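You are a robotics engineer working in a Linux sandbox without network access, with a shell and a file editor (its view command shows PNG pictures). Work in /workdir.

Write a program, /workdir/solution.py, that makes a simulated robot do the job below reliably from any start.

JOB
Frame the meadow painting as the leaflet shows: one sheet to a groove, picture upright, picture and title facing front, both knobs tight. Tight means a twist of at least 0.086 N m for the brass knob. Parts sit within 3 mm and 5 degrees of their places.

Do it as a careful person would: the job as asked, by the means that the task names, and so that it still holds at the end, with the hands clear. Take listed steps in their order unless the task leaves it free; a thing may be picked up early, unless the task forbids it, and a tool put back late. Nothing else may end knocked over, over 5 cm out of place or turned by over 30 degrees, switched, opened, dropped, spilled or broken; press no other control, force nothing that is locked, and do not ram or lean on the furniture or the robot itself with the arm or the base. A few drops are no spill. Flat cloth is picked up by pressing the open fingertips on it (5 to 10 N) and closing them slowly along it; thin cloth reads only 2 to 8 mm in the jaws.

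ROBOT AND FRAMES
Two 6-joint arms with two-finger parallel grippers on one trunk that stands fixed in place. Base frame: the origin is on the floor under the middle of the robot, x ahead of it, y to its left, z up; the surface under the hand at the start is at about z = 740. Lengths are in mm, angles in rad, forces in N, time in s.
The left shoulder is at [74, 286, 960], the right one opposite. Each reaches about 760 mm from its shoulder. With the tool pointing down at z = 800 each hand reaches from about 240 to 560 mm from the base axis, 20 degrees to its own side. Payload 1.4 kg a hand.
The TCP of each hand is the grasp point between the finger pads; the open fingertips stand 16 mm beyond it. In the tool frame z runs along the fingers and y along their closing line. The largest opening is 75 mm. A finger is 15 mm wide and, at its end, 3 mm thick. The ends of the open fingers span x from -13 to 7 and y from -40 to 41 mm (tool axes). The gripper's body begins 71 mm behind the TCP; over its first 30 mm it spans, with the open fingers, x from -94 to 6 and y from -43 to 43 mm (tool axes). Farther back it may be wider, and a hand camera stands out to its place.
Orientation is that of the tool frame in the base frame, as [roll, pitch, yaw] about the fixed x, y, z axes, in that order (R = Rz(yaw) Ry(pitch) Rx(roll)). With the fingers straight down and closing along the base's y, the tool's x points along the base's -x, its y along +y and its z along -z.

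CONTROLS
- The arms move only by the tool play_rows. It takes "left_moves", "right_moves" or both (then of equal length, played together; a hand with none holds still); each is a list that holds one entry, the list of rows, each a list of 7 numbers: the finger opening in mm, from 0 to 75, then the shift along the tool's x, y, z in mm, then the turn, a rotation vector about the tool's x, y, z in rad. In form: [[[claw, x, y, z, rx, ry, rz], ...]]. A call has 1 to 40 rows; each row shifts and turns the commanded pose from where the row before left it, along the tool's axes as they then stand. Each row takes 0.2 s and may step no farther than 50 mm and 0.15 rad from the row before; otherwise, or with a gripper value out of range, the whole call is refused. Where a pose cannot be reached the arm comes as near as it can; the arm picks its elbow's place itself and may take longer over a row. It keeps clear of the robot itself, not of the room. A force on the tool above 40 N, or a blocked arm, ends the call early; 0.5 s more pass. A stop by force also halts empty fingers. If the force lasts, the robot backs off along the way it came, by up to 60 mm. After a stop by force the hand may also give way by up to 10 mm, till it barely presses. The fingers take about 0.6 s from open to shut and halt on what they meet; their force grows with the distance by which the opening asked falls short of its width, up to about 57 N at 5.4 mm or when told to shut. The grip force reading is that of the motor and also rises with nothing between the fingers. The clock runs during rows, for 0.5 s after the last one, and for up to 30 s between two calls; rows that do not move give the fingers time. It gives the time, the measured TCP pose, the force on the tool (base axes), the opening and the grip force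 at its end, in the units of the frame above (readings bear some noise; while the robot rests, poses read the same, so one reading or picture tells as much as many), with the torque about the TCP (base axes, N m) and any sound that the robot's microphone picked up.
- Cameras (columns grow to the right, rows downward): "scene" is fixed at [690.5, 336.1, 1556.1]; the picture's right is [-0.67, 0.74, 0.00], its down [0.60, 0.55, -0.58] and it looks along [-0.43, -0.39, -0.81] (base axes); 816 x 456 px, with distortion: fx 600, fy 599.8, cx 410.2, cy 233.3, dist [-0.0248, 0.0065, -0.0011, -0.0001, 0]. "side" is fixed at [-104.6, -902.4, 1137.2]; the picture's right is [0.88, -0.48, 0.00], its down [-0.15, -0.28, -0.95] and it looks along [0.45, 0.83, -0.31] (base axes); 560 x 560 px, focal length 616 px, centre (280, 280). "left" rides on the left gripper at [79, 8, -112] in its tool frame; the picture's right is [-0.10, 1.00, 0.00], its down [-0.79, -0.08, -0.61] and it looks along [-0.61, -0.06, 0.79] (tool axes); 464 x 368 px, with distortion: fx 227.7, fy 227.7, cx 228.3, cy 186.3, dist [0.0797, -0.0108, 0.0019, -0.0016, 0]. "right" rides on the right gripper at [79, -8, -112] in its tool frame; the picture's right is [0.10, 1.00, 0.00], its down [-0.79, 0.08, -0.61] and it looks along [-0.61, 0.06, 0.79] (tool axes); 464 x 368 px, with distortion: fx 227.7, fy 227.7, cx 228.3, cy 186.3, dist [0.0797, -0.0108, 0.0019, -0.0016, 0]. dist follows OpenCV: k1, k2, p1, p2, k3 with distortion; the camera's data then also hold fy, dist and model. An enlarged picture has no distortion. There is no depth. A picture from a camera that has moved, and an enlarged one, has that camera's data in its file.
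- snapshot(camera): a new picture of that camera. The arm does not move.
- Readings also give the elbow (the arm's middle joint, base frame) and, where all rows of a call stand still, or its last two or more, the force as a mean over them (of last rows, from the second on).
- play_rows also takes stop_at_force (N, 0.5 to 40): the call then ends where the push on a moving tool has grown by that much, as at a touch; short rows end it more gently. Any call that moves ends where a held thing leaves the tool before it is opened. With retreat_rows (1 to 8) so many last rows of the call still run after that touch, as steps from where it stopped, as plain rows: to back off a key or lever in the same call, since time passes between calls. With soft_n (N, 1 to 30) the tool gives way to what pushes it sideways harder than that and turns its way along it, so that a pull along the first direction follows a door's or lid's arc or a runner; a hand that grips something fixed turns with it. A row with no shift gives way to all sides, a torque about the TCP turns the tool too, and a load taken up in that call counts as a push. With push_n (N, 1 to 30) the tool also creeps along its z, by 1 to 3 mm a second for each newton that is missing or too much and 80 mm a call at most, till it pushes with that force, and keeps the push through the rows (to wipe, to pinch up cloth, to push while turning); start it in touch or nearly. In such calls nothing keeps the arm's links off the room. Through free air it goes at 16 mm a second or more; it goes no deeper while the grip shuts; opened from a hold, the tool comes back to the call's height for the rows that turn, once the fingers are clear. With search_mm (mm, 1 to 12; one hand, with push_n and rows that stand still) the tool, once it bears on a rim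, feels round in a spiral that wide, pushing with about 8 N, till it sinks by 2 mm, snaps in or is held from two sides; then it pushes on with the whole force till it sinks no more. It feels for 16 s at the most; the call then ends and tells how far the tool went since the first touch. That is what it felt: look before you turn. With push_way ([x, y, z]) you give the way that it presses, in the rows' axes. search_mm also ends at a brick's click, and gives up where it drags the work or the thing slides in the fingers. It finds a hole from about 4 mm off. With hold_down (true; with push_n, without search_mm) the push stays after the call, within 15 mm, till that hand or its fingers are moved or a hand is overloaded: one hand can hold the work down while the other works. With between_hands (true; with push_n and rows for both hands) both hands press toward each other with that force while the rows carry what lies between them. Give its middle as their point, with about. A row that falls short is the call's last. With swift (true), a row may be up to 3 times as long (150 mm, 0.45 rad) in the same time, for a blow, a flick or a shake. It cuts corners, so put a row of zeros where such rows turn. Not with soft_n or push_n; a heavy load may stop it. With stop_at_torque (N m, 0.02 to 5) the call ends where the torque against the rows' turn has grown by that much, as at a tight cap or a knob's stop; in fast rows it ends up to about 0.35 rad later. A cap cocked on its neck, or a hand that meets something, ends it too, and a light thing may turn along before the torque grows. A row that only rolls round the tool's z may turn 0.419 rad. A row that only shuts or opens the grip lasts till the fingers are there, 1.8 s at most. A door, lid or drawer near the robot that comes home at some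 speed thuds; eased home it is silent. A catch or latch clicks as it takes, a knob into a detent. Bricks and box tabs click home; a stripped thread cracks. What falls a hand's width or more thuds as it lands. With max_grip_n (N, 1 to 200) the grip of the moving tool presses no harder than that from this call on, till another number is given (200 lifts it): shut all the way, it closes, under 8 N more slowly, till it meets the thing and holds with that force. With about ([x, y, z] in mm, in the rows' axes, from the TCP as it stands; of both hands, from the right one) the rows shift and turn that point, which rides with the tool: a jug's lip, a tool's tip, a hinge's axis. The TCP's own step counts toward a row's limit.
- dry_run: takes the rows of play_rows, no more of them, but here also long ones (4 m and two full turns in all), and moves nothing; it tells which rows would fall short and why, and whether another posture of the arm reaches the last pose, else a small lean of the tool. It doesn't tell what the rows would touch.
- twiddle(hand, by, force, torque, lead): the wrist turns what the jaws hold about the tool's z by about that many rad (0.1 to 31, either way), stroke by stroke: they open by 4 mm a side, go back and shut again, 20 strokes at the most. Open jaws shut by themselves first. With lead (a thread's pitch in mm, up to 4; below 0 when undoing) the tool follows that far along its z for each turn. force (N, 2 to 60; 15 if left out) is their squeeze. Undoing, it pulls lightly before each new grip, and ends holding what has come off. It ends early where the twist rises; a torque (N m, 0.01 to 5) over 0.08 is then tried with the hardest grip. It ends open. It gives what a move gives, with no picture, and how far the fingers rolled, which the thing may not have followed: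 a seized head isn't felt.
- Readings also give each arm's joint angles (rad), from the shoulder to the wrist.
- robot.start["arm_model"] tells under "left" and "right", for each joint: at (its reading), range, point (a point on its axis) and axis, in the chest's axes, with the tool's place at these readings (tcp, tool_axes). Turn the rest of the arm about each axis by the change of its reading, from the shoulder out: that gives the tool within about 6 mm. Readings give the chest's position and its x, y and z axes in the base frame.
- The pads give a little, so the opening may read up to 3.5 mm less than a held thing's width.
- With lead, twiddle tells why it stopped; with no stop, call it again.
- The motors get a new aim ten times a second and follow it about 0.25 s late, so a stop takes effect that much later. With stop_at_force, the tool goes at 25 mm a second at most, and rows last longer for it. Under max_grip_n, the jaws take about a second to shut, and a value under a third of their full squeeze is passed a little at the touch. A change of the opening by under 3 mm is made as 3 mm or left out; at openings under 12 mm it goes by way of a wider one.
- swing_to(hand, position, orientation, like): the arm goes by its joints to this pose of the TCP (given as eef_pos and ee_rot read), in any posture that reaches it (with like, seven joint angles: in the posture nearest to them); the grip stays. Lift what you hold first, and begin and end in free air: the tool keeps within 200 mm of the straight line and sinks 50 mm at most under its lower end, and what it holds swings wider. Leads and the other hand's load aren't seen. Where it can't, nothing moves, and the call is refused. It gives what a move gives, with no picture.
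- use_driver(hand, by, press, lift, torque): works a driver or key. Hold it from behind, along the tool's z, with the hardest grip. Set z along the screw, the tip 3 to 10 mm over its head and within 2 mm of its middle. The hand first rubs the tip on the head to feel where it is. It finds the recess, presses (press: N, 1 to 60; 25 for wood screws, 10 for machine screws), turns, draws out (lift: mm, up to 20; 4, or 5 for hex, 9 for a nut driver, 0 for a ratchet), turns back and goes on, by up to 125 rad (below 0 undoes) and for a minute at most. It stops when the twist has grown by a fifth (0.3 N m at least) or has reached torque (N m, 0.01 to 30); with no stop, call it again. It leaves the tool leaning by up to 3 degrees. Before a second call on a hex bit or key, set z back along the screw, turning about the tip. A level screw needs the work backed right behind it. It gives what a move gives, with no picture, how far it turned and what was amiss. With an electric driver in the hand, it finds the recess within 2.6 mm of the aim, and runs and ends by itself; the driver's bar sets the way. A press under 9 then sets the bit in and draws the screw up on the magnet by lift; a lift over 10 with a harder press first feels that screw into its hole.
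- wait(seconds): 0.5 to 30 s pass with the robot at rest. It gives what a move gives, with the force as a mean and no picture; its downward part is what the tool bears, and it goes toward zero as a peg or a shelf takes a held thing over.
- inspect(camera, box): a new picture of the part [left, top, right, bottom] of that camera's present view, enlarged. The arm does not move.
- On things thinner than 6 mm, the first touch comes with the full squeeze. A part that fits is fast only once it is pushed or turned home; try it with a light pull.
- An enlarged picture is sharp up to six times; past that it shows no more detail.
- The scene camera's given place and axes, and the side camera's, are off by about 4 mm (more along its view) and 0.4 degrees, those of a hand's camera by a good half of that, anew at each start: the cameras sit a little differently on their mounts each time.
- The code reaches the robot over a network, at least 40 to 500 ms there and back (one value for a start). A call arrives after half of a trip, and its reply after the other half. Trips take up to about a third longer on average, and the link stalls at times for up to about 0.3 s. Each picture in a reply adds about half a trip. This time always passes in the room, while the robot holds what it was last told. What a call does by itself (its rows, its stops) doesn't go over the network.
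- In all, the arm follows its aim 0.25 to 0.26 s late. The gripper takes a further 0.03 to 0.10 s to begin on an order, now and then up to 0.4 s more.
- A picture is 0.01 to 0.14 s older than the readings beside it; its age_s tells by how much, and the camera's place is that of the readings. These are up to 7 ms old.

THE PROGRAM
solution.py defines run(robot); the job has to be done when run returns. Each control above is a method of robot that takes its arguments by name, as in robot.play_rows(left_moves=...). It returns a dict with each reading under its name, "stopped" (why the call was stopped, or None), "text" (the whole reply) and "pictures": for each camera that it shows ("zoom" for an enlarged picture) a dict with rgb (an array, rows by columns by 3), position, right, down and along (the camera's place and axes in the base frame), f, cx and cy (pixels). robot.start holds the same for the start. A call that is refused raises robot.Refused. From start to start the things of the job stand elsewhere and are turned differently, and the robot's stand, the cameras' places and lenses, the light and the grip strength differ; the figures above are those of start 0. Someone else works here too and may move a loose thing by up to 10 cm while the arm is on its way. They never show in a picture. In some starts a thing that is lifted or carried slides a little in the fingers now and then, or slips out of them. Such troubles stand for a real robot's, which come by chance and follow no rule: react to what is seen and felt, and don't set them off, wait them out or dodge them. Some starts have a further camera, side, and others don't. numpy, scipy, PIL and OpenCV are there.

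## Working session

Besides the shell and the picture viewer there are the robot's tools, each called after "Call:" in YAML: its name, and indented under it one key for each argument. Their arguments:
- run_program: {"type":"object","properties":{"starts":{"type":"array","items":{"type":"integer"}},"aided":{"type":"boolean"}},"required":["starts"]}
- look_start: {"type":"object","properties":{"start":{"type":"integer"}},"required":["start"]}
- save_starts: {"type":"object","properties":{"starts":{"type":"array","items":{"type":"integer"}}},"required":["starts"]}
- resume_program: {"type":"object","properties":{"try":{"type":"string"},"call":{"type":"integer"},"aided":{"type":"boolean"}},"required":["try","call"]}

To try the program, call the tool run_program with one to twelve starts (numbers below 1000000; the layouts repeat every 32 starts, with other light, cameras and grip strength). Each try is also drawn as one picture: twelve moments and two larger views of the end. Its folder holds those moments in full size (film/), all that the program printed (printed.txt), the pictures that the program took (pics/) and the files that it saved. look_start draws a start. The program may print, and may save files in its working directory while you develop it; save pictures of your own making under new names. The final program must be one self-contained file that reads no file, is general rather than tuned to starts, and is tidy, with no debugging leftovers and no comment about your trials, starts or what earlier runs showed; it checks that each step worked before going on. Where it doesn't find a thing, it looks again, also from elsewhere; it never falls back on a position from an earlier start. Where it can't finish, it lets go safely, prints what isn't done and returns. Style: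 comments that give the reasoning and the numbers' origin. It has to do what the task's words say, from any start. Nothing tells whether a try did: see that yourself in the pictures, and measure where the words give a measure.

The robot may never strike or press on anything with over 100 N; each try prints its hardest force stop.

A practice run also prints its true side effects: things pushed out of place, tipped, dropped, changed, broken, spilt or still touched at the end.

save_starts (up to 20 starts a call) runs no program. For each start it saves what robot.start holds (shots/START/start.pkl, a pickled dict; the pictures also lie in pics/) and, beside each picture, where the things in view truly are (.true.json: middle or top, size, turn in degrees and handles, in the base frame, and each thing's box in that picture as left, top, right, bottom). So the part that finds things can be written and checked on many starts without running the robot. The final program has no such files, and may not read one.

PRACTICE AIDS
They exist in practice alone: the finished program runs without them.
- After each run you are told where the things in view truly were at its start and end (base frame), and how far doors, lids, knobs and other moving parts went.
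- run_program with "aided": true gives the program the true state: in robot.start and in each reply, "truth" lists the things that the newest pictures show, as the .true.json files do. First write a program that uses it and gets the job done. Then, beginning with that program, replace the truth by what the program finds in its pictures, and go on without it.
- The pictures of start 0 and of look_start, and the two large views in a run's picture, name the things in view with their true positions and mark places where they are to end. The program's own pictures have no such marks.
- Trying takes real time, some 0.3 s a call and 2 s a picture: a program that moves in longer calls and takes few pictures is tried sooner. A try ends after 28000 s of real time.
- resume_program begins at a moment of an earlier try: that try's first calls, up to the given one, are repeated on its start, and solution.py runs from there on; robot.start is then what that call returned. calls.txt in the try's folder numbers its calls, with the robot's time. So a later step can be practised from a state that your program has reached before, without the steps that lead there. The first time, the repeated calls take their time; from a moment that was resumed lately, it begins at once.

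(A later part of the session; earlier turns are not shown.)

```bash
cd /workdir; cat dev/src/g_worker.py dev/src/h_find.py
```

```text
# ---------------------------------------------------------------------------
# Moving and looking
# ---------------------------------------------------------------------------

HAND_DOUBT = spread(1.5, 0.3)  # what the fitted flaws leave of a hand's error
DOWN = turn(Y, 180)
PARKED = {"left": shift(235, 400, 1015) @ DOWN, "right": shift(235, -430, 1015) @ DOWN}


def lying(mm, degrees):
    """The doubt about a thing that stands on the table."""
    return spread((mm, mm, 0), (0, 0, degrees))


class Worker(Bench):
    """The bench together with the robot that works on it."""

    def __init__(self, robot):
        super().__init__(robot.start)
        self.robot, self.reply = robot, robot.start
        self.fixed = [camera for camera in ("scene", "side") if camera in robot.start["pictures"]]
        self.grasp = {}  # with which each part was last taken

    def note(self, reply):
        self.reply = reply
        for hand, arm in self.arms.items():
            arm.joints, arm.opening = arm.inverse(arm.reading(reply))[0], round(reply[hand + "_gripper_width"])

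    def play(self, arm, aims, **limits):
        """Command these poses, a row each."""
        for first in range(0, len(aims), 40):
            rows = []
            for aim in aims[first:first + 40]:
                # The robot rounds a row to 0.1 mm and 0.01 degrees; counting on from that keeps it from adding up.
                step = untwist(inv(arm.aim) @ aim)
                rows.append([float(arm.claw), *step[:3].round(1).tolist(), *((step[3:] / DEG).round(2) * DEG).tolist()])
                arm.aim = arm.aim @ twist(np.array(rows[-1][1:]))
            self.note(self.robot.play_rows(**{arm.hand + "_moves": [rows]}, **limits))
            stopped = self.reply["stopped"] or apart(arm.aim, arm.reading(self.reply))[0] > 30 and "it fell short"
            if stopped:
                arm.aim, arm.goal, arm.trim = arm.reading(self.reply), arm.joints, np.zeros(3)
            for each in self.arms.values():
                for name in self.things(each.hand):
                    if each.claw == 0 and not self.grips(each, self.grasp[name]):
                        self.put(name, shift(*self.pose(name)[:2, 3], TABLE_Z) @ rests(SHAPES[name])[0])
                        self.lost.add(name)
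                        raise Trouble(f"the {name} slipped out of the {each.hand} hand")
            if stopped:
                raise Trouble(f"the {arm.hand} hand was stopped: {stopped}")

    def grips(self, arm, grasp):
        """Whether the opening suits this grasp. The pads give by up to 3.5 mm, on a sheet by 1 mm."""
        return max(grasp.widths[0] - 4.5, 0.5) < self.reply[arm.hand + "_gripper_width"] < grasp.widths[0] + 2.5

    def follow(self, arm, postures, stride=32.0, **limits):
        """Go through the postures in rows of `stride` mm at most, and of 0.13 rad, which is near the limit."""
        way = [arm.inverse(arm.aim)[0]]
        for posture in postures:
            fine = arm.forward(np.linspace(way[-1], posture, 9))
            steps = untwist(inv(fine[:-1]) @ fine[1:]) * 8
            rows = max(np.linalg.norm(steps[:, :3], axis=1).max() / stride,
                       np.linalg.norm(steps[:, 3:], axis=1).max() / min(0.13, stride / 100))
            way += list(np.linspace(way[-1], posture, int(rows) + 2)[1:])
        self.play(arm, arm.forward(np.array(way[1:])), **limits)

    def glide(self, arm, *poses, stride=10.0, **limits):
        """Take the tool along straight lines through these true poses."""
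        way = [arm.pose(arm.goal)]
        for pose in poses:
            far, angle = apart(way[-1], pose)
            count = int(max(far / stride, angle / 5)) + 1
            way += [blend(way[-1], pose, (k + 1) / count) for k in range(count)]
        postures = arm.solve(shift(*arm.trim) @ np.array(way[1:]))
        if arm.room(postures).min() < -0.02:
            raise Trouble(f"the {arm.hand} hand cannot reach there")
        arm.goal = arm.solve(poses[-1])[0]
        self.follow(arm, postures, 1.5 * stride, **limits)
        for pose in poses:
            loop = [k for k, old in enumerate(arm.trail) if max(apart(old, pose)) < 2]
            arm.trail = arm.trail[:loop[0] + 1] if loop else arm.trail + [pose]

    def retreat(self, arm):
        """Back out by the way that the hand came in."""
        if arm.claw == 0 and arm.opening > 0 and not self.things(arm.hand):
            self.set_claw(arm, min(arm.opening + 8, 75))
        trail, arm.trail, arm.goal, arm.trim = arm.trail[::-1], [], arm.joints, np.zeros(3)
        self.glide(arm, arm.pose(), *trail, stride=5)

    def settle(self, arm, pose, tolerance, point=(0, 0, 0), run_up=(), rounds=6):
        """Glide to the pose and trim the command till the readings put that point of the tool where it belongs.

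        Friction holds the joints back by up to 2 mm against the way they go, so a run-up in the direction of the
        move that follows makes the trim hold good for that move.
        """
        miss = np.zeros(3)
        for _ in range(rounds):
            # The joints stick and slip by about a millimetre, so the whole miss would overshoot.
            arm.trim = np.clip(arm.trim + 0.7 * miss, -10, 10)
            self.glide(arm, *run_up, pose, stride=4)
            miss = carry(pose, point) - carry(arm.pose(), point)
            if np.linalg.norm(miss * (1, 1, 0.5)) < tolerance:  # height matters least
                return
            if np.linalg.norm(miss + arm.trim) > 13:
                raise Trouble(f"something is in the way of the {arm.hand} hand")

    def relax(self, arm):
        """Command the hand to where it is, so that it no longer presses."""
        arm.trim = np.zeros(3)
        self.glide(arm, arm.pose(), stride=4)

    def go(self, arm, posture):
        """Go to a posture round all things, if there is a way."""
        route = self.path(arm, posture)
        if route is not None:
            arm.slack, arm.trim, arm.goal, arm.trail = np.eye(4), np.zeros(3), posture, []
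            # The arm trails its command and would cut corners, so it rests for a row at each.
            self.follow(arm, np.repeat(route[1:], 2, axis=0))
            arm.trail = [arm.pose(posture)]
        return route is not None

    def park(self, arm):
        home = arm.inverse(PARKED[arm.hand])[0]
        return np.abs(home - arm.joints).max() < 0.05 or self.go(arm, home)

    def travel(self, arm, posture):
        """Go to a posture. The other hand is sent home if it is in the way."""
        if not (self.go(arm, posture) or (self.park(self.other(arm)) and self.go(arm, posture))):
            raise Trouble(f"no free way for the {arm.hand} hand")

    def make_way(self, arm, tools):
        """Send the other hand home if it is near any of these poses of the tool."""
        other = self.other(arm)
        postures = arm.solve(np.array(tools))
        if arm.room(postures).min() < 0:
            raise Trouble(f"the {arm.hand} hand cannot reach there")
        middles, radii = self.company(arm, postures)
        if (between(middles, *self.company(other)) - radii).min() < 25:
            self.park(other)

    def set_claw(self, arm, opening, rows=4, **limits):
        arm.claw = opening
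        self.play(arm, np.array([arm.aim] * rows), **limits)

    # Looking -----------------------------------------------------------------

    def snap(self, camera, lens=None, focus=None):
        """A new picture, enlarged on the points of the focus (in the camera's frame) if they fill little of it."""
        if focus is not None:
            f, middle, size = lens
            pixels = middle + f * focus[:, :2] / np.maximum(focus[:, 2:], 1)
            low, high = np.clip(pixels.min(axis=0) - 12, 0, size), np.clip(pixels.max(axis=0) + 12, 0, size)
            # Past four times, the edges are wider than the fit's reach.
            half = size * np.clip(((high - low) / size).max(), 0.25, 1) / 2
            middle = np.clip((low + high) / 2, half, size - half)
            if half[0] < 0.42 * size[0]:
                box = [int(edge) for edge in (*(middle - half), *(middle + half))]
                return Picture(self.robot.inspect(camera=camera, box=box)["pictures"]["zoom"])
        return Picture(self.robot.snapshot(camera=camera)["pictures"][camera])

    def picture(self, arm, focus=None):
        """A picture from the arm's camera, with that camera's true pose."""
        picture = self.snap(arm.hand, arm.lens, None if focus is None else carry(inv(arm.pose() @ arm.camera()), focus))
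        # The arm creeps on after a move; the picture's own place is the newest reading.
        arm.joints = arm.inverse(picture.pose @ inv(arm.eye))[0]
        picture.pose = arm.pose() @ arm.camera()
        return picture

    def view(self, arm, picture, names):
        bodies = {name: (SHAPES[name], self.chain(name)) for name in names}
        return View(picture, [arm.hand, arm.camera()], bodies, self.screens(arm, names))

    def all_poses(self):
        return {**self.poses, **{hand: arm.pose() for hand, arm in self.arms.items()}}

    def look(self, arms, doubts, focus=None, beside=()):
        """Fit the doubted things, and those `beside` them, to new pictures. Nothing is taken over yet."""
        views = [self.view(arm, self.picture(arm, focus), [*doubts, *beside]) for arm in arms]
        hands = {arm.hand: HAND_DOUBT for arm in arms}
        best = Fit(self.all_poses(), {**doubts, **hands}, views).solve()
        # Things slip and get pushed, so they are also sought farther off; that needs clearly better evidence.
        for wider in ({name: 3 * doubt for name, doubt in doubts.items()},
                      {name: spread(6, 8) if self.holder[name] in HANDS else doubt for name, doubt in doubts.items()}):
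            fit = Fit(self.all_poses(), {**wider, **hands}, views).solve()
            best = fit if fit.score() > best.score() + 3 else best
            if not any(self.holder[name] in HANDS and best.support[name] < 0.65 for name in doubts):
                break
        return best

    def believe(self, fit, *needed):
        """Take over the fitted poses, unless one of the needed things is not there."""
        for name in needed:
            if fit.misses(name):
                raise Trouble(f"the {name} is not where it should be")
        for name in fit.free:
            if name in HANDS:
                arm = self.arms[name]
                arm.slack = rigid(fit[name] @ inv(fit.prior[name]) @ arm.slack)
            else:
                self.poses[name] = fit[name]

    def watch(self, arm, points, company=None, across=None, anew=False):
        """Take the arm's camera to where it sees most of the points, best with the direction `across` in the picture.

        With `anew`, a view that differs from the present one is preferred.
        """
        target = points.mean(axis=0)
        joints, cameras = self.lookouts(arm, target, (170, 400), company or self.company(self.other(arm)))
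        if not len(joints):
            return False
        sights, far = unit(target - cameras[:, :3, 3]), np.linalg.norm(target - cameras[:, :3, 3], axis=1)
        # Steep views show no heights, flat ones no holes.
        worth = -np.linalg.norm((joints - arm.joints) * LEVERS, axis=1) / 4000 - far / 400 - np.abs(sights[:, 2] + 0.65)
        worth -= 0 if across is None else np.abs(sights @ across)
        worth += anew * np.minimum(np.linalg.norm(sights - unit(target - (arm.pose() @ arm.camera())[:3, 3]), axis=1), 0.5) * 2
        best, poses = np.argsort(-worth)[:80], self.all_poses()
        screens = self.screens(arm)
        for k in best:
            poses[arm.hand] = cameras[k] @ inv(arm.camera())
            seen = carry(inv(cameras[k]), points)
            hidden = (np.abs(seen[:, :2]) > (0.9, 0.72) * seen[:, 2:]).any(axis=1)  # the picture's rim
            for shape, chain in screens:
                to_body = inv(place(poses, chain))
                hidden |= shape.hides(carry(to_body, points), carry(to_body, cameras[k, :3, 3]))
            worth[k] -= 3 * hidden.mean()
        return any(self.go(arm, joints[k]) for k in best[np.argsort(-worth[best])][:5])

    # Finding the arms' flaws -------------------------------------------------

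    def survey(self, views=9):
        """Look at the three large things from postures that differ as much as they can, and fit the flaws to that."""
        bases, sightings = ("foot", "board", "rack"), []
        for arm in self.arms.values():
            company = self.company(self.other(arm))
            choice = np.concatenate([self.lookouts(arm, self.pose(base)[:3, 3], (210, 380), company)[0] for base in bases])
            been = [arm.joints]
            while len(been) <= views and len(choice):
                novelty = cdist(choice, been).min(axis=1)
                # The first looks stay close to home, while little is known.
                pick = novelty.argmin() if len(been) == 1 else np.argsort(-novelty)[len(choice) // (4 * len(been))]
                posture, choice = choice[pick], np.delete(choice, pick, axis=0)
                if not self.go(arm, posture):
                    continue
                been.append(posture)
                sightings += self.sight(arm, bases, spread(9, 3) if sum(s[0] is arm for s in sightings) < 6 else spread(3, 1))
                self.fit_flaws(bases, sightings)
            self.park(arm)
            if sum(s[0] is arm for s in sightings) < 6:
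                raise Trouble(f"the {arm.hand} camera did not recognise the bench")

    def family(self, base):
        """A thing and the parts on it that show firm edges; the sheets lean in their slots."""
        return [base] + [name for name in self.things(base) if name not in SHEETS]

    def sight(self, arm, bases, doubt):
        """For each large thing in a new picture: arm, joints, its name, the camera's pose from it, and that pose's weight."""
        picture, sightings = self.picture(arm), []
        view = self.view(arm, picture, [name for base in bases for name in self.family(base)])
        whole = Fit(self.all_poses(), {arm.hand: doubt, **dict.fromkeys(bases, lying(2, 0.7))}, [view]).solve()
        for base in bases:
            views = [self.view(arm, picture, self.family(base))]
            fit = Fit(whole.poses(), {arm.hand: spread(5, 1.5)}, views).refine(views)
            if sum(fit.count.values()) > 45 and fit.support[base] > 0.4:
                covariance = fit.root(arm.hand) @ fit.root(arm.hand).T + spread(0.3, 0.07) ** 2
                sightings.append((arm, arm.joints, base, inv(fit[base]) @ fit[arm.hand] @ arm.camera(),
                                  np.linalg.inv(np.linalg.cholesky(covariance))))
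        return sightings

    def fit_flaws(self, bases, sightings):
        """Least squares on both arms' flaws and the places of the large things."""
        if not sightings:
            return
        size, loose = FLAWS.size, lying(8, 3)[:, [0, 1, 5]]

        def unpack(z):
            flaws = {hand: FLAWS + FLAW_SPREAD * z[k * size:(k + 1) * size].reshape(FLAWS.shape) for k, hand in enumerate(HANDS)}
            return flaws, {base: self.poses[base] @ twist(loose @ part) for base, part in zip(bases, z[2 * size:].reshape(-1, 3))}

        def misses(z):
            (flaws, poses), found = unpack(z), [z]
            for hand, arm in self.arms.items():
                mine = [s[1:] for s in sightings if s[0] is arm]
                if mine:
                    joints, names, cameras, weights = zip(*mine)
                    seen = np.array([poses[name] for name in names]) @ np.array(cameras) @ inv(arm.eye @ twist(flaws[hand][4]))
                    miss = np.einsum("nij,nj->ni", weights, untwist(inv(seen) @ arm.model(np.array(joints), flaws[hand])))
                    # A wrong sighting, or one of a thing that was moved, loses its say.
                    found.append((miss / (1 + (miss ** 2).sum(axis=1, keepdims=True) / 15) ** 0.35).ravel())
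            return np.concatenate(found)

        known = [np.divide(arm.flaws - FLAWS, FLAW_SPREAD, out=np.zeros_like(FLAWS), where=FLAW_SPREAD > 0) for arm in self.arms.values()]
        flaws, poses = unpack(least_squares(misses, np.r_[np.ravel(known), np.zeros(3 * len(bases))], max_nfev=12).x)
        self.poses.update(poses)
        for hand, arm in self.arms.items():
            arm.flaws = flaws[hand]


# ---------------------------------------------------------------------------
# Finding the things
# ---------------------------------------------------------------------------

LARGE = {"board": BOARD_Z, "foot": FOOT_Z, "rack": RACK_Z, "leaflet": TABLE_Z}
TILE = 125.0  # half the width of a patch that is searched at a time; more than anyone moves a thing
TILES = [np.array([x, y, TABLE_Z]) for y in range(-575, 576, 230) for x in (290, 520)]  # all that the hands reach


def square(middle, reach):
    return middle + reach * np.array([(x, y, 0) for x in (-1, 0, 1) for y in (-1, 0, 1)])


class Seeker(Worker):

    def explore(self):
        """Find all things, and the flaws of the arms."""
        for name, (base, pose) in STORED.items():
            self.put(name, pose, base)
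        for _ in range(2):  # first to get the hands out of the way, then with a free view
            pictures = [self.snap(camera) for camera in self.fixed]
            for name in LARGE:
                guesses = np.concatenate([self.guesses(name, middle + 60 * X, TILE) for middle in TILES])
                self.put(name, scan(pictures, self.assembly(name), guesses, 14)[0].astype(float))
            for arm in self.arms.values():
                self.park(arm)
        self.survey()
        for name in (*LARGE, "bottom rail", "title block"):
            self.locate(name)

    def assembly(self, name):
        """A thing with all that stands on it, as one body."""
        if not self.things(name):
            return SHAPES[name]
        whole = Shape().join(SHAPES[name], np.eye(4))
        for part in self.things(name):
            whole = whole if part == "clear pane" else whole.join(SHAPES[part], self.poses[part])
        return whole

    def berths(self, name):
        """The places that are made for a part, each as holder and pose."""
        found = [("foot", SEATS[name])] + [STORED.get(name) or SLOTS[name]]
        found += [(holder, pose @ FLIP) for holder, pose in found if name not in SHEETS + KNOBS]
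        return [(holder, pose) for holder, pose in found if holder in self.holder]

    def guesses(self, name, middle, reach):
        """Poses in which a thing may lie within reach of that place, 14 mm apart for a large one and else 5 mm."""
        if name in LARGE:
            # These stand upright and face the robot, more or less.
            step, lying_poses, turns = 14, shift(z=LARGE[name] - TABLE_Z)[None], np.arange(-42, 43, 6)
        else:
            step, lying_poses, turns = 5, rests(SHAPES[name]), np.arange(0, 360, 10)
        offsets = np.arange(-reach, reach + 1, step)
        spots = np.array([(middle[0] + x, middle[1] + y, TABLE_Z) for x in offsets for y in offsets])
        for base in [base for base in ("board", "foot", "rack") if base in self.holder and name not in LARGE]:
            spots[SHAPES[base].gap(carry(inv(self.pose(base)), spots + 5 * Z)) < 0, 2] = LARGE[base]
        poses = np.tile((frame(rot(turns[:, None] * DEG * Z))[:, None] @ lying_poses).astype(np.float32), (len(spots), 1, 1, 1, 1))
        poses[..., :3, 3] += spots[:, None, None]
        berths = [] if name in LARGE else [self.pose(holder) @ pose for holder, pose in self.berths(name)]
        near = [pose for pose in berths if np.abs(pose[:2, 3] - middle[:2]).max() < reach + 20]
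        return np.r_[poses.reshape(-1, 4, 4), np.reshape(near, (-1, 4, 4)).astype(np.float32)]

    def overview(self):
        """A picture from each fixed camera, whose pose is set right by the large things."""
        for arm in self.arms.values():
            self.park(arm)
        names = [name for base in LARGE if base in self.holder for name in self.family(base)]
        pictures = {camera: self.snap(camera) for camera in self.fixed}
        for camera, picture in pictures.items():
            view = View(picture, [camera], {name: (SHAPES[name], self.chain(name)) for name in names})
            picture.pose = Fit({**self.poses, camera: picture.pose}, {camera: spread(8, 0.5)}, [view]).solve()[camera]
        return pictures

    def free_watch(self, points, anew=False):
        """Take the nearer free hand to watch these points; that arm, or None."""
        for arm in sorted(self.arms.values(), key=lambda arm: np.linalg.norm(arm.points[0] - points.mean(axis=0))):
            if not self.things(arm.hand) and (self.watch(arm, points, anew=anew)
                                              or self.park(self.other(arm)) and self.watch(arm, points, anew=anew)):
                return arm
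        return None

    def suspects(self, name, middle, overview):
        """Likeness and pose of the best matches in one patch, as the fixed cameras show it or else a hand's camera."""
        shape = self.assembly(name)
        focus = square(middle, TILE + np.ptp(shape.corners, axis=0).max() / 2)
        pictures = []
        for camera, whole in (overview or {}).items():
            if whole.shows(whole.pixels(carry(inv(whole.pose), square(middle, TILE)))).any():
                pictures.append(self.snap(camera, (whole.f, whole.middle, whole.size), carry(inv(whole.pose), focus)))
                pictures[-1].pose = whole.pose
        arm = None if overview else self.free_watch(square(middle, TILE))
        if arm:
            pictures.append(self.picture(arm))
        found = scan(pictures, shape, self.guesses(name, middle, TILE), 14 if name in LARGE else 5, 6) if pictures else []
        return [(np.mean([likeness(picture, shape, pose[None], 1) for picture in pictures]), pose)
                for pose in found if self.room_for(name, pose)]

    def room_for(self, name, pose):
        """Whether most of a thing at that pose would be outside of all others."""
        beads = carry(pose, BEADS[name])
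        gaps = [SHAPES[thing].gap(carry(inv(self.pose(thing)), beads)) for thing in self.known() if name not in self.chain(thing)]
        return np.mean(np.min(gaps, axis=0) < -1) < 0.4

    def confirm(self, name, pose):
        """Look closely at a suspect from two sides. If it is there, it is put on the bench in the pose that fits best."""
        shape, rivals = self.assembly(name), None
        focus = carry(pose, shape.corners)
        middle = focus.mean(axis=0)
        self.put(name, pose.astype(float))
        for anew in (False, True):
            arm = self.free_watch(focus[::len(focus) // 24 + 1], anew)
            if arm is None:
                return False
            picture = self.picture(arm, np.r_[focus + 20, focus - 20])
            if rivals is None:
                guesses = np.r_[self.guesses(name, pose[:3, 3] if name in LARGE else middle, 20), [pose]]
                rivals = [(0, guess) for guess in scan([picture], shape, guesses, 14 if name in LARGE else 4, 5)]
                # Which way round a part lies shows only in its small edges, so both ways are tried in full.
                rivals += [(0, shift(*middle) @ FLIP @ shift(*-middle) @ rivals[0][1])] * (name == "title block")
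            fits = []
            for score, guess in rivals:
                self.put(name, guess)
                doubts = {name: lying(4, 2) if name in LARGE else spread(3, 5), arm.hand: HAND_DOUBT}
                fit = Fit(self.all_poses(), doubts, [self.view(arm, picture, self.family(name))]).solve()
                fits += [(score + fit.score(), fit)] * bool(fit.sees(name) and self.room_for(name, fit[name]))
            if not fits:
                return False
            rivals = [(score, fit[name]) for score, fit in sorted(fits, key=lambda pair: -pair[0])]
            self.put(name, rivals[0][1])
        self.lost.remove(name)
        for holder, berth in [] if name in LARGE else self.berths(name):
            far, angle = apart(self.pose(holder) @ berth, rivals[0][1])
            if far < 6 and (angle < 6 or name in KNOBS):
                self.put(name, inv(self.pose(holder)) @ rivals[0][1], holder)
        return True

    def locate(self, name):
        """Make sure of a thing's pose. If it is not where it was, seek it nearby and then everywhere."""
        self.lost.add(name)
        nearby = [np.array([*self.pose(name)[:2, 3], TABLE_Z])] if name in self.holder else []
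        if nearby and self.confirm(name, self.pose(name)):
            return
        for by_hand, middles in itertools.product((False, True), (nearby, TILES)):
            overview = self.overview() if middles and not by_hand else None
            found = [suspect for middle in middles for suspect in self.suspects(name, middle, overview)]
            if any(self.confirm(name, pose) for _, pose in sorted(found, key=lambda suspect: -suspect[0])[:3]):
                return
        raise Trouble(f"the {name} is nowhere to be seen")
```

```bash
cd /workdir; cat dev/src/i_job.py dev/src/z_run.py
```

```text
# ---------------------------------------------------------------------------
# Taking, handing over and fitting the parts
# ---------------------------------------------------------------------------

AWAY = shift(z=-BACK_OFF)
POST_DOUBT = spread((0.3, 0.3, 0.1), (0.4, 0.2, 0.7))  # an upright has 0.4 mm of play in its mortise


class Fitter(Seeker):

    def hold(self, name):
        """The present hold on a part, as a list of one grasp."""
        return Grasps(inv(self.poses[name]), self.grasp[name].widths, 0, self.grasp[name].fits)

    def slide(self, name, scale=1.0):
        """The doubt about a held part: flat pads let it slide along them and turn about their closing line."""
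        hold = inv(self.poses[name])
        turns, zero = hold[:3, :3], np.zeros((3, 3))
        adjoint = np.block([[turns, np.cross(np.eye(3), hold[:3, 3]) @ turns], [zero, turns]])
        return adjoint @ spread((2 * scale, 0.7, 2 * scale), (0.4, 2 * scale, 0.5))

    def loose(self, name):
        """The doubts about a part that is not in a hand, and about what it stands on."""
        holder = self.holder[name]
        if holder is None:
            return {name: lying(2.5, 1) if name == "foot" else spread(2, 2)}
        if name in SHEETS:
            # The fingers set a sheet upright as they shut, so its lean does not matter.
            return {holder: lying(2, 0.6)}
        return {holder: lying(2, 0.6), name: POST_DOUBT if name in POSTS else lying(2, 2)}

    def take(self, arm, name, grasp):
        tool, width = grasp.tools[0], grasp.widths[0]
        start = self.pose(name) @ tool
        self.make_way(arm, [start @ AWAY, start, shift(z=LIFT) @ start])
        self.set_claw(arm, open_width(name, width))
        self.travel(arm, arm.solve(start @ AWAY)[0])
        doubts, holder, beads = self.loose(name), self.holder[name], carry(self.pose(name), BEADS[name])
        fit = self.look([arm], doubts, np.r_[beads + 25, beads - 25], self.family(holder) if holder else ())
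        self.believe(fit, *doubts)
        self.close_on(arm, name, grasp)
        if name != "foot":
            arm.trail = [shift(z=LIFT) @ arm.pose(arm.goal)]
            self.glide(arm, *arm.trail, stride=5)

    def close_on(self, arm, name, grasp):
        target = self.pose(name) @ grasp.tools[0]
        self.settle(arm, target @ shift(z=-0.8 * BACK_OFF), 1.5, run_up=[target @ AWAY])
        self.settle(arm, target, 1.0, rounds=3)
        pose = self.pose(name)
        self.set_claw(arm, 0, max_grip_n=200)
        if not self.grips(arm, grasp):
            raise Trouble(f"the {arm.hand} hand missed the {name}")
        # The pads centre the part between them and turn its faces their way.
        off = untwist(inv(arm.pose()) @ pose @ grasp.tools[0]) * (1, 0, 1, 0, 1, 0)
        self.put(name, twist(off) @ inv(grasp.tools[0]), arm.hand)
        self.grasp[name], arm.trail = grasp, []

    def let_go(self, arm, name, holder, room=75):
        pose, width = self.pose(name), self.grasp[name].widths[0]
        self.set_claw(arm, min(open_width(name, width), width + room))
        self.put(name, pose if holder is None else inv(self.pose(holder)) @ pose, holder)
        self.back_off(arm)

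    def back_off(self, arm):
        arm.trail = [arm.pose(arm.goal) @ AWAY]
        self.glide(arm, *arm.trail, stride=6)

    def hand_over(self, giver, name, grasp, pose):
        taker = self.other(giver)
        self.travel(giver, giver.solve(pose @ inv(self.poses[name]))[0])
        self.set_claw(taker, open_width(name, grasp.widths[0]))
        self.travel(taker, taker.solve(self.pose(name) @ grasp.tools[0] @ AWAY)[0])
        self.believe(self.look([giver, taker], {name: self.slide(name)}), name)
        width = self.grasp[name].widths[0]
        self.close_on(taker, name, grasp)
        self.set_claw(giver, open_width(name, width))
        self.back_off(giver)

    def site(self, name):
        """The foot's pose; for what goes on top of the uprights, shifted and turned as their tops are."""
        foot = self.pose("foot")
        if name in POSTS + ["bottom rail", "title block"]:
            return foot
        tops = np.array([carry(self.poses[post], (0, 0, POST_HEIGHT)) for post in POSTS])
        middle = tops[KNOBS.index(name)] - SEATS[name][:3, 3] + (FRAME_X, 0, 0) if name in KNOBS else tops.mean(axis=0)
        across = np.arctan2(*(tops[1] - tops[0])[:2]) / DEG
        return foot @ level(*middle[:2], 0, 0 if name in KNOBS else -across) @ shift(-FRAME_X)

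    def frame_doubts(self):
        return {"foot": lying(2, 0.7), **{name: POST_DOUBT for name in POSTS if self.holder[name] == "foot"}}

    def mouth(self, name):
        """Points round the opening that the part goes into, in the foot's frame."""
        x, y, z = SEATS[name][:3, 3]
        if name in POSTS + ["bottom rail", "title block"]:
            return np.array([(x + a, y + b, 0) for a in (-15, 15) for b in (-35, 35)])
        return np.array([(FRAME_X + a, b, POST_HEIGHT + c) for a in (-16, 16) for c in (2, 30)
                         for b in ((y - 12, y + 12) if name in KNOBS else (-POST_Y, -45, 45, POST_Y))])

    def line_up(self, arm, name, way, anew=False):
        """Bring the part to where it waits, and the other hand's camera to where it can watch."""
        tools = self.site(name) @ way @ inv(self.poses[name])
        tools = np.r_[tools, tools[-1:] @ AWAY]
        self.make_way(arm, tools)
        self.travel(arm, arm.solve(tools[0])[0])
        focus = self.focus(name)
        # The two cameras should look from different sides; a sheet has to be seen by its face.
        across = self.pose("foot")[:3, 1] if name in SHEETS else unit(focus.mean(axis=0) - (arm.pose() @ arm.camera())[:3, 3])
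        self.watch(self.other(arm), focus, self.company(arm, arm.solve(tools)), across, anew)
        self.measure(arm, name)

    def focus(self, name):
        """Points on the opening and on the held part's lower end."""
        beads = carry(self.pose(name), BEADS[name])
        beads = beads[beads[:, 2] < beads[:, 2].min() + 60]
        return np.r_[carry(self.pose("foot"), self.mouth(name)), beads[::len(beads) // 24 + 1]]

    def measure(self, arm, name):
        """Fit the held part and the frame in both cameras."""
        doubts = {**self.frame_doubts(), name: self.slide(name)}
        self.believe(self.look([arm, self.other(arm)], doubts, self.focus(name), self.rails()), "foot", name)

    def steer(self, arm, name, *poses, **how):
        """Take the held part through these poses in the frame of its site."""
        self.glide(arm, *(self.site(name) @ np.array(poses) @ inv(self.poses[name])), **how)

    def aim_at(self, arm, name, pose, point, onward=-Z):
        """Bring that point of the part to where it is at this pose, ready to go onward, till the cameras confirm it."""
        for _ in range(4):
            start, end = self.site(name) @ np.array([shift(*-7 * onward) @ pose, pose]) @ inv(self.poses[name])
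            self.settle(arm, end, 0.6, carry(self.poses[name], point), [start])
            self.measure(arm, name)
            miss = carry(inv(self.site(name)) @ self.pose(name), point) - carry(pose, point)
            if np.linalg.norm(np.cross(miss, onward)) < 0.8 and abs(miss @ onward) < 2:
                return

    def lag(self, arm, onward=-Z):
        """How far the hand stays short of where it was sent, along a direction in the foot's frame."""
        return (arm.pose(arm.goal) - arm.pose())[:3, 3] @ self.pose("foot")[:3, :3] @ onward

    def above(self, name):
        """Height of a part over its seat."""
        return (inv(self.pose("foot")) @ self.pose(name))[2, 3] - SEATS[name][2, 3]

    def insert(self, arm, name, way):
        """Lower a part with tenons or holes into its seat. Their chamfers catch it from 1.9 mm off."""
        depth, end = DEPTHS[name], way[-1]
        seat = shift(z=SEATS[name][2, 3] - end[2, 3]) @ end
        tip, travel = (0, 0, 0 if name in KNOBS + ["top rail"] else -depth), depth - (end - seat)[2, 3]
        for attempt in range(3):
            self.aim_at(arm, name, shift(z=depth + 3) @ seat, tip)
            # The arm gives 2 mm for each newton, so going past the rim or the seat only presses lightly.
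            self.steer(arm, name, shift(z=depth - 7) @ seat, stride=2)
            if self.above(name) < depth - 2:
                if travel > 4:
                    self.steer(arm, name, shift(z=-4) @ end, stride=2.5)
                self.measure(arm, name)
                if self.above(name) < depth - travel + 1.7:
                    return self.steer(arm, name, shift(z=-1) @ end)
            self.steer(arm, name, way[0], stride=4)
            self.line_up(arm, name, way, anew=True)
        raise Trouble(f"the {name} did not go in")

    def thread(self, arm, name, mouth, gate, width):
        """Get a part in between the uprights, where it has less than 1 mm of room a side.

        It goes in by one corner, which then pushes its upright aside. At the pose `mouth` the part's leading edge
        lies along the y of the `gate`, and it goes on against the gate's z.
        """
        def tipped(side, out, height, degrees=4):
            corner = side * width / 2
            return gate @ shift(0, corner + side * out, height) @ turn(X, -degrees * side) @ shift(0, -corner) @ inv(gate) @ mouth

        def room(side):
            return arm.room(arm.solve(self.site(name) @ tipped(side, -2.5, 4) @ inv(self.poses[name])))[0]

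        side, onward = max((-1, 1), key=room), -gate[:3, 2]
        self.steer(arm, name, tipped(side, 0, 12, 0))
        self.aim_at(arm, name, tipped(side, -2.5, 4), carry(inv(mouth) @ gate, (0, side * width / 2, 0)), onward)
        self.steer(arm, name, tipped(side, -2.5, -4.5), stride=2)
        if self.lag(arm, onward) > 3.5:
            return False
        self.steer(arm, name, tipped(side, 2.5, -4.5), tipped(side, 2.5, -12), tipped(side, 2, -20, 1), stride=2)
        return self.lag(arm, onward) < 6

    def fit_sheet(self, arm, name, way):
        mouth = shift(z=DEPTHS[name]) @ SEATS[name]
        for _ in range(4):
            if self.thread(arm, name, mouth, mouth, SHEET_WIDTH):
                self.steer(arm, name, shift(z=-28) @ mouth, stride=2)
                self.measure(arm, name)
                corners = carry(inv(self.site(name)) @ self.pose(name), [(0, y, 0) for y in span(0, SHEET_WIDTH)])
                if np.abs(corners[:, 0] - mouth[0, 3]).max() < 0.45 * GROOVE_PITCH and corners[:, 2].max() < mouth[2, 3] - 15:
                    break
            self.steer(arm, name, shift(z=6) @ mouth, way[1], way[0], stride=4)
            self.line_up(arm, name, way, anew=True)
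        else:
            raise Trouble(f"the {name} did not get into its grooves")
        tips = carry(self.site(name) @ way[-1] @ inv(self.poses[name]), [(-6, 0, 16), (6, 0, 16)])[:, 2].min()
        # However the sheet sits in the fingers, their tips stop just above the sheets that are in.
        self.steer(arm, name, shift(z=FOOT_Z + RAIL_FLOOR + SHEET_HEIGHT + 3.5 - tips) @ way[-1], stride=7)
        if self.lag(arm) > 6:
            raise Trouble(f"the {name} sticks in its grooves")

    def fit_rail(self, arm, name, way):
        corners = carry(way[1], SHAPES[name].corners)
        lead = corners[corners[:, 0].argmax()]
        gate = shift(FRAME_X - 16, 0, lead[2]) @ turn(Y, -90)
        for _ in range(4):
            if self.thread(arm, name, shift(FRAME_X - 16 - lead[0]) @ way[1], gate, RAIL_LENGTH):
                break
            self.steer(arm, name, way[0], stride=4)
            self.line_up(arm, name, way, anew=True)
        else:
            raise Trouble(f"the {name} did not get in between the uprights")
        self.steer(arm, name, way[1], shift(z=12) @ way[-1], stride=3)
        self.aim_at(arm, name, shift(z=5) @ way[-1], (0, 0, -RAIL_TENON))
        self.steer(arm, name, shift(z=-1) @ way[-1], stride=2)
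        self.set_claw(arm, open_width(name, 32))
        # The front finger follows the rail up to where its front face belongs, which pushes the tenon into the slot.
        tool = inv(self.pose("foot")) @ arm.pose()
        tip = min(carry(tool, [(0, side * arm.opening / 2, 16) for side in (-1, 1)]), key=lambda tip: tip[0])
        self.glide(arm, *(self.pose("foot") @ shift(x, 0, 7 - tip[2]) @ tool for x in (2, FRAME_X - 14 - tip[0])), stride=1.5)

    def fit_part(self, arm, name):
        way = ways(name)[self.fitting(arm, name, self.hold(name))[:, 0].argmax()]
        self.line_up(arm, name, way)
        (self.fit_sheet if name in SHEETS else self.fit_rail if name == "bottom rail" else self.insert)(arm, name, way)
        self.let_go(arm, name, "foot", 14)
        self.poses[name] = SEATS[name] @ (FLIP if way[-1][1, 1] * SEATS[name][1, 1] < 0 else np.eye(4))
        if name in KNOBS:
            self.poses[name] = shift(z=THREAD) @ self.poses[name]
        doubts = {**self.frame_doubts(), name: spread((2, 1, 3), (1, 5 if name == "bottom rail" else 1, 1))}
        self.believe(self.look([arm, self.other(arm)], doubts, carry(self.pose(name), BEADS[name]), self.rails(name)))

    def rails(self, apart_from=None):
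        return [name for name in self.things("foot") if name.endswith("rail") and name != apart_from]

    # The knobs ---------------------------------------------------------------

    def knob_gap(self, arm, name):
        """Look at a knob on its stud; how far it stands above the top rail."""
        doubts = {"foot": lying(2, 0.7), name: spread((0.3, 0.3, 1), (0.5, 0.5, 0))}
        self.believe(self.look([arm], doubts, carry(self.pose(name), 3 * BEADS[name]), ["top rail"]))
        return self.poses[name][2, 3] - self.poses["top rail"][2, 3] - TOP_HEIGHT

    def screw(self, name):
        """Run a knob down with a grip so light that it slips at the stop; then tighten it with a firmer one."""
        length, arm, grasp = self.stroke(name)
        if length < 40:
            raise Trouble(f"no hand can turn the {name}")
        wide = open_width(name, grasp.widths[0])

        def tool(degrees):
            # Toward the end the fingertips stay up, clear of the rail.
            place_ = shift(*self.poses[name][:2, 3], max(self.poses[name][2, 3] - 0.5, TOP_Z + 2))
            return self.pose("foot") @ place_ @ turn(Z, -degrees) @ grasp.tools[0]

        def swing(start, end):
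            self.glide(arm, *map(tool, np.linspace(start, end, int(abs(end - start) / 5) + 1)[1:]))

        def twist_at(grip):
            """Mean torque about the vertical in a short stroke, with this grip or with none."""
            if grip:
                self.set_claw(arm, 0, max_grip_n=grip)
            torques = []
            for start in range(0, 40, 8):
                swing(start, start + 8)
                torques.append(self.reply[arm.hand + "_ft_torque"][2])
            self.set_claw(arm, wide)
            swing(40, 0)
            return np.mean(torques)

        self.make_way(arm, [tool(0) @ AWAY, *map(tool, range(0, length + 1, 30))])
        self.set_claw(arm, wide)
        self.travel(arm, arm.solve(tool(0) @ AWAY)[0])
        gap = self.knob_gap(arm, name)
        self.settle(arm, tool(0) @ shift(z=-15), 1.2)
        for _ in range(12):
            self.settle(arm, tool(0), 1.2)
            gap = self.knob_gap(arm, name)
            if gap < 0.35:
                break
            self.settle(arm, tool(0), 1.2)
            for _ in range(int(min(gap + 0.2, 1.0) / PITCH * 360 / length) + 1):
                self.set_claw(arm, 0, max_grip_n=12)
                swing(0, length)
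                self.set_claw(arm, wide)
                swing(length, 0)
        friction = twist_at(0)
        for grip in (36, 36, 36, 36, 45, 45, 200, 200, 200, 200):
            if twist_at(grip) - friction > 0.14:
                break
            self.knob_gap(arm, name)
            self.settle(arm, tool(0), 1.2)
        else:
            raise Trouble(f"the {name} does not get tight")
        self.back_off(arm)

    # Making ready ------------------------------------------------------------

    def foot_goal(self):
        """The place nearest to the handiest one that the foot can slide to, clear of all things."""
        foot, others = self.pose("foot"), [name for name in self.known() if self.holder[name] is None and name != "foot"]

        def room(poses):
            beads = carry(poses, BEADS["foot"])
            return np.array([SHAPES[name].gap(carry(inv(self.pose(name)), beads)).min(axis=-1) for name in others])

        goals = [level(x, foot[1, 3] + y, FOOT_Z, angle)
                 for x in range(380, 560, 10) for y in range(-40, 41, 10) for angle in range(-12, 13, 4)]
        need = np.minimum(room(foot[None]) - 1, 14)  # it ends up to 6 mm from where it is sent
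        for goal in sorted(goals, key=lambda goal: unhandy(goal) + apart(goal, foot)[0] / 200):
            if (room(np.array([blend(foot, goal, part) for part in (1, 0.8, 0.6, 0.4, 0.2)])) > need).all():
                return goal
        return foot

    def draw_foot(self):
        """Slide the foot to a handier place, lifted just enough to take most of its weight."""
        goal = self.foot_goal()
        if unhandy(self.pose("foot")) < max(unhandy(goal) + 0.5, 1):
            return
        way = [shift(z=2) @ blend(self.pose("foot"), goal, part) for part in (0, 0.25, 0.5, 0.75, 1)]
        ease, arm, grasp = self.choose("foot", {arm: np.minimum(self.taking(arm, "foot"), self.ease(arm, "foot", way, GRASPS["foot"]))
                                                for arm in self.arms.values()})
        if ease <= 0:
            return
        self.take(arm, "foot", grasp)
        hold = inv(self.poses["foot"])
        # Under the foot's weight the hand sags by about 6 mm, and friction holds it back by about as much.
        beyond = shift(*5 * unit(goal[:3, 3] - self.pose("foot")[:3, 3])) @ goal @ hold
        self.glide(arm, shift(z=10) @ arm.pose(arm.goal), shift(z=10) @ beyond, beyond, stride=4)
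        self.leave_foot(arm)
        self.believe(self.look([arm], {"foot": lying(3, 2)}), "foot")

    def leave_foot(self, arm):
        self.relax(arm)
        self.let_go(arm, "foot", None)
        self.put("foot", level(*self.pose("foot")[:2, 3], FOOT_Z, heading(self.pose("foot"))))

    def fetch_early(self, name):
        """Stand a part at a handier place if it could not be taken well once the frame is up."""
        if self.holder[name] not in HANDS:
            later = self.finished(name).first_hold(name)[0]
            if later > GOOD - 0.15:
                return
            plans = [(*self.stopover(name, arm, GRASPS[name], self.taking(arm, name)), arm) for arm in self.arms.values()]
            ease, hold, _, arm = max(plans, key=lambda plan: plan[0])
            if ease <= max(later, 0):
                return
            self.take(arm, name, hold)
        arm = self.arms[self.holder[name]]
        ease, _, pose = self.stopover(name, arm, self.hold(name), np.ones(1))
        if ease <= 0:
            raise Trouble(f"there is no place for the {name}")
        self.set_down(arm, name, pose)

    def set_down(self, arm, name, pose):
        tool = pose @ inv(self.poses[name])
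        self.make_way(arm, [shift(z=LIFT) @ tool, tool, tool @ AWAY])
        self.travel(arm, arm.solve(shift(z=LIFT) @ tool)[0])
        self.believe(self.look([arm], {name: self.slide(name)}), name)
        tool = pose @ inv(self.poses[name])
        self.settle(arm, shift(z=5) @ tool, 1)
        self.glide(arm, shift(z=-1.5) @ tool, stride=2)
        self.let_go(arm, name, None)
        self.put(name, pose)

    # The whole job -----------------------------------------------------------

    def seated(self, name):
        """Whether a part was last seen in its place; a knob may still be at the top of its thread."""
        if self.holder[name] != "foot" or name in self.lost:
            return False
        if name in KNOBS:
            return np.linalg.norm(self.poses[name][:3, 3] - SEATS[name][:3, 3]) < THREAD + 2
        far, angle = np.min([apart(self.poses[name], way) for way in (SEATS[name], SEATS[name] @ FLIP)[:1 + name.endswith("rail")]], axis=0)
        return far < (6 if name in SHEETS + ["top rail"] else 2.5) and angle < 4

    def bring(self, name):
        """Get a part into its place, changing the grip on the way as often as it takes."""
        for _ in range(8):
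            if self.seated(name):
                return self.screw(name) if name in KNOBS else None
            if self.holder[name] not in HANDS:
                ease, arm, grasp = self.first_hold(name)
                if ease <= 0:
                    raise Trouble(f"there is no way to take the {name}")
                self.take(arm, name, grasp)
            else:
                self.pass_on(self.arms[self.holder[name]], name)
        raise Trouble(f"the {name} does not stay in its place")

    def pass_on(self, arm, name):
        """Fit a held part if that is easy from this hold, else hand it over or set it down."""
        hold = self.hold(name)
        direct = self.fitting(arm, name, hold).max()
        plans = [(direct + 0.15, functools.partial(self.fit_part, arm, name))]
        for relay in [False] * (name not in SMALL) + [True] * (name in RELAYS and hold.fits[0]):
            if max(ease for ease, _ in plans) < GOOD - 0.15 * relay:
                ease, _, grasp, pose = self.meeting(name, arm, hold, np.ones(1), 4, relay)
                plans.append((ease, functools.partial(self.hand_over, arm, name, grasp, pose)))
        if max(ease for ease, _ in plans) < GOOD - 0.15 and name not in RELAYS:
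            ease, _, pose = self.stopover(name, arm, hold, np.ones(1))
            plans.append((ease, functools.partial(self.set_down, arm, name, pose)))
        ease, step = max(plans, key=lambda plan: plan[0])
        if ease <= 0:
            raise Trouble(f"there is no way to fit the {name}")
        step()

    def recover(self, name):
        """After a mishap: get the hands clear, and make sure of all that this part's step rests on."""
        for arm in self.arms.values():
            if self.holder["foot"] == arm.hand:
                self.leave_foot(arm)
            for held in self.things(arm.hand):
                if arm.claw > 0:
                    self.let_go(arm, held, None)
            self.retreat(arm)
        holder = self.holder[name]
        for thing in dict.fromkeys(["foot", holder, name]):
            if thing in SHAPES and self.holder[thing] not in HANDS and (thing not in SHEETS or thing in self.lost):
                self.locate(thing)

    def persist(self, name, step, tries=6):
        for left in range(tries - 1, -1, -1):
            try:
                if left < tries - 1:
                    self.recover(name)
                return step()
            except Trouble as trouble:
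                print(f"Trouble: {trouble}.")
                if not left:
                    raise

    def work(self):
        self.explore()
        self.persist("foot", self.draw_foot)
        self.persist("title block", functools.partial(self.fetch_early, "title block"))
        for name in SEATS:
            self.persist(name, functools.partial(self.bring, name))


def unhandy(foot):
    """How far a pose of the foot is from where both hands reach all of the frame; up to 1 is good enough."""
    x, y = foot[:2, 3]
    return max((432 - x) / 14, (x - 432) / 30) + max(abs(y) - 60, 0) / 150 + abs(heading(foot)) / 14


def run(robot):
    fitter = Fitter(robot)
    try:
        fitter.work()
    except (Trouble, robot.Refused) as trouble:
        print(f"Not done: {trouble}.")
    for arm in fitter.arms.values():
        fitter.park(arm)
```

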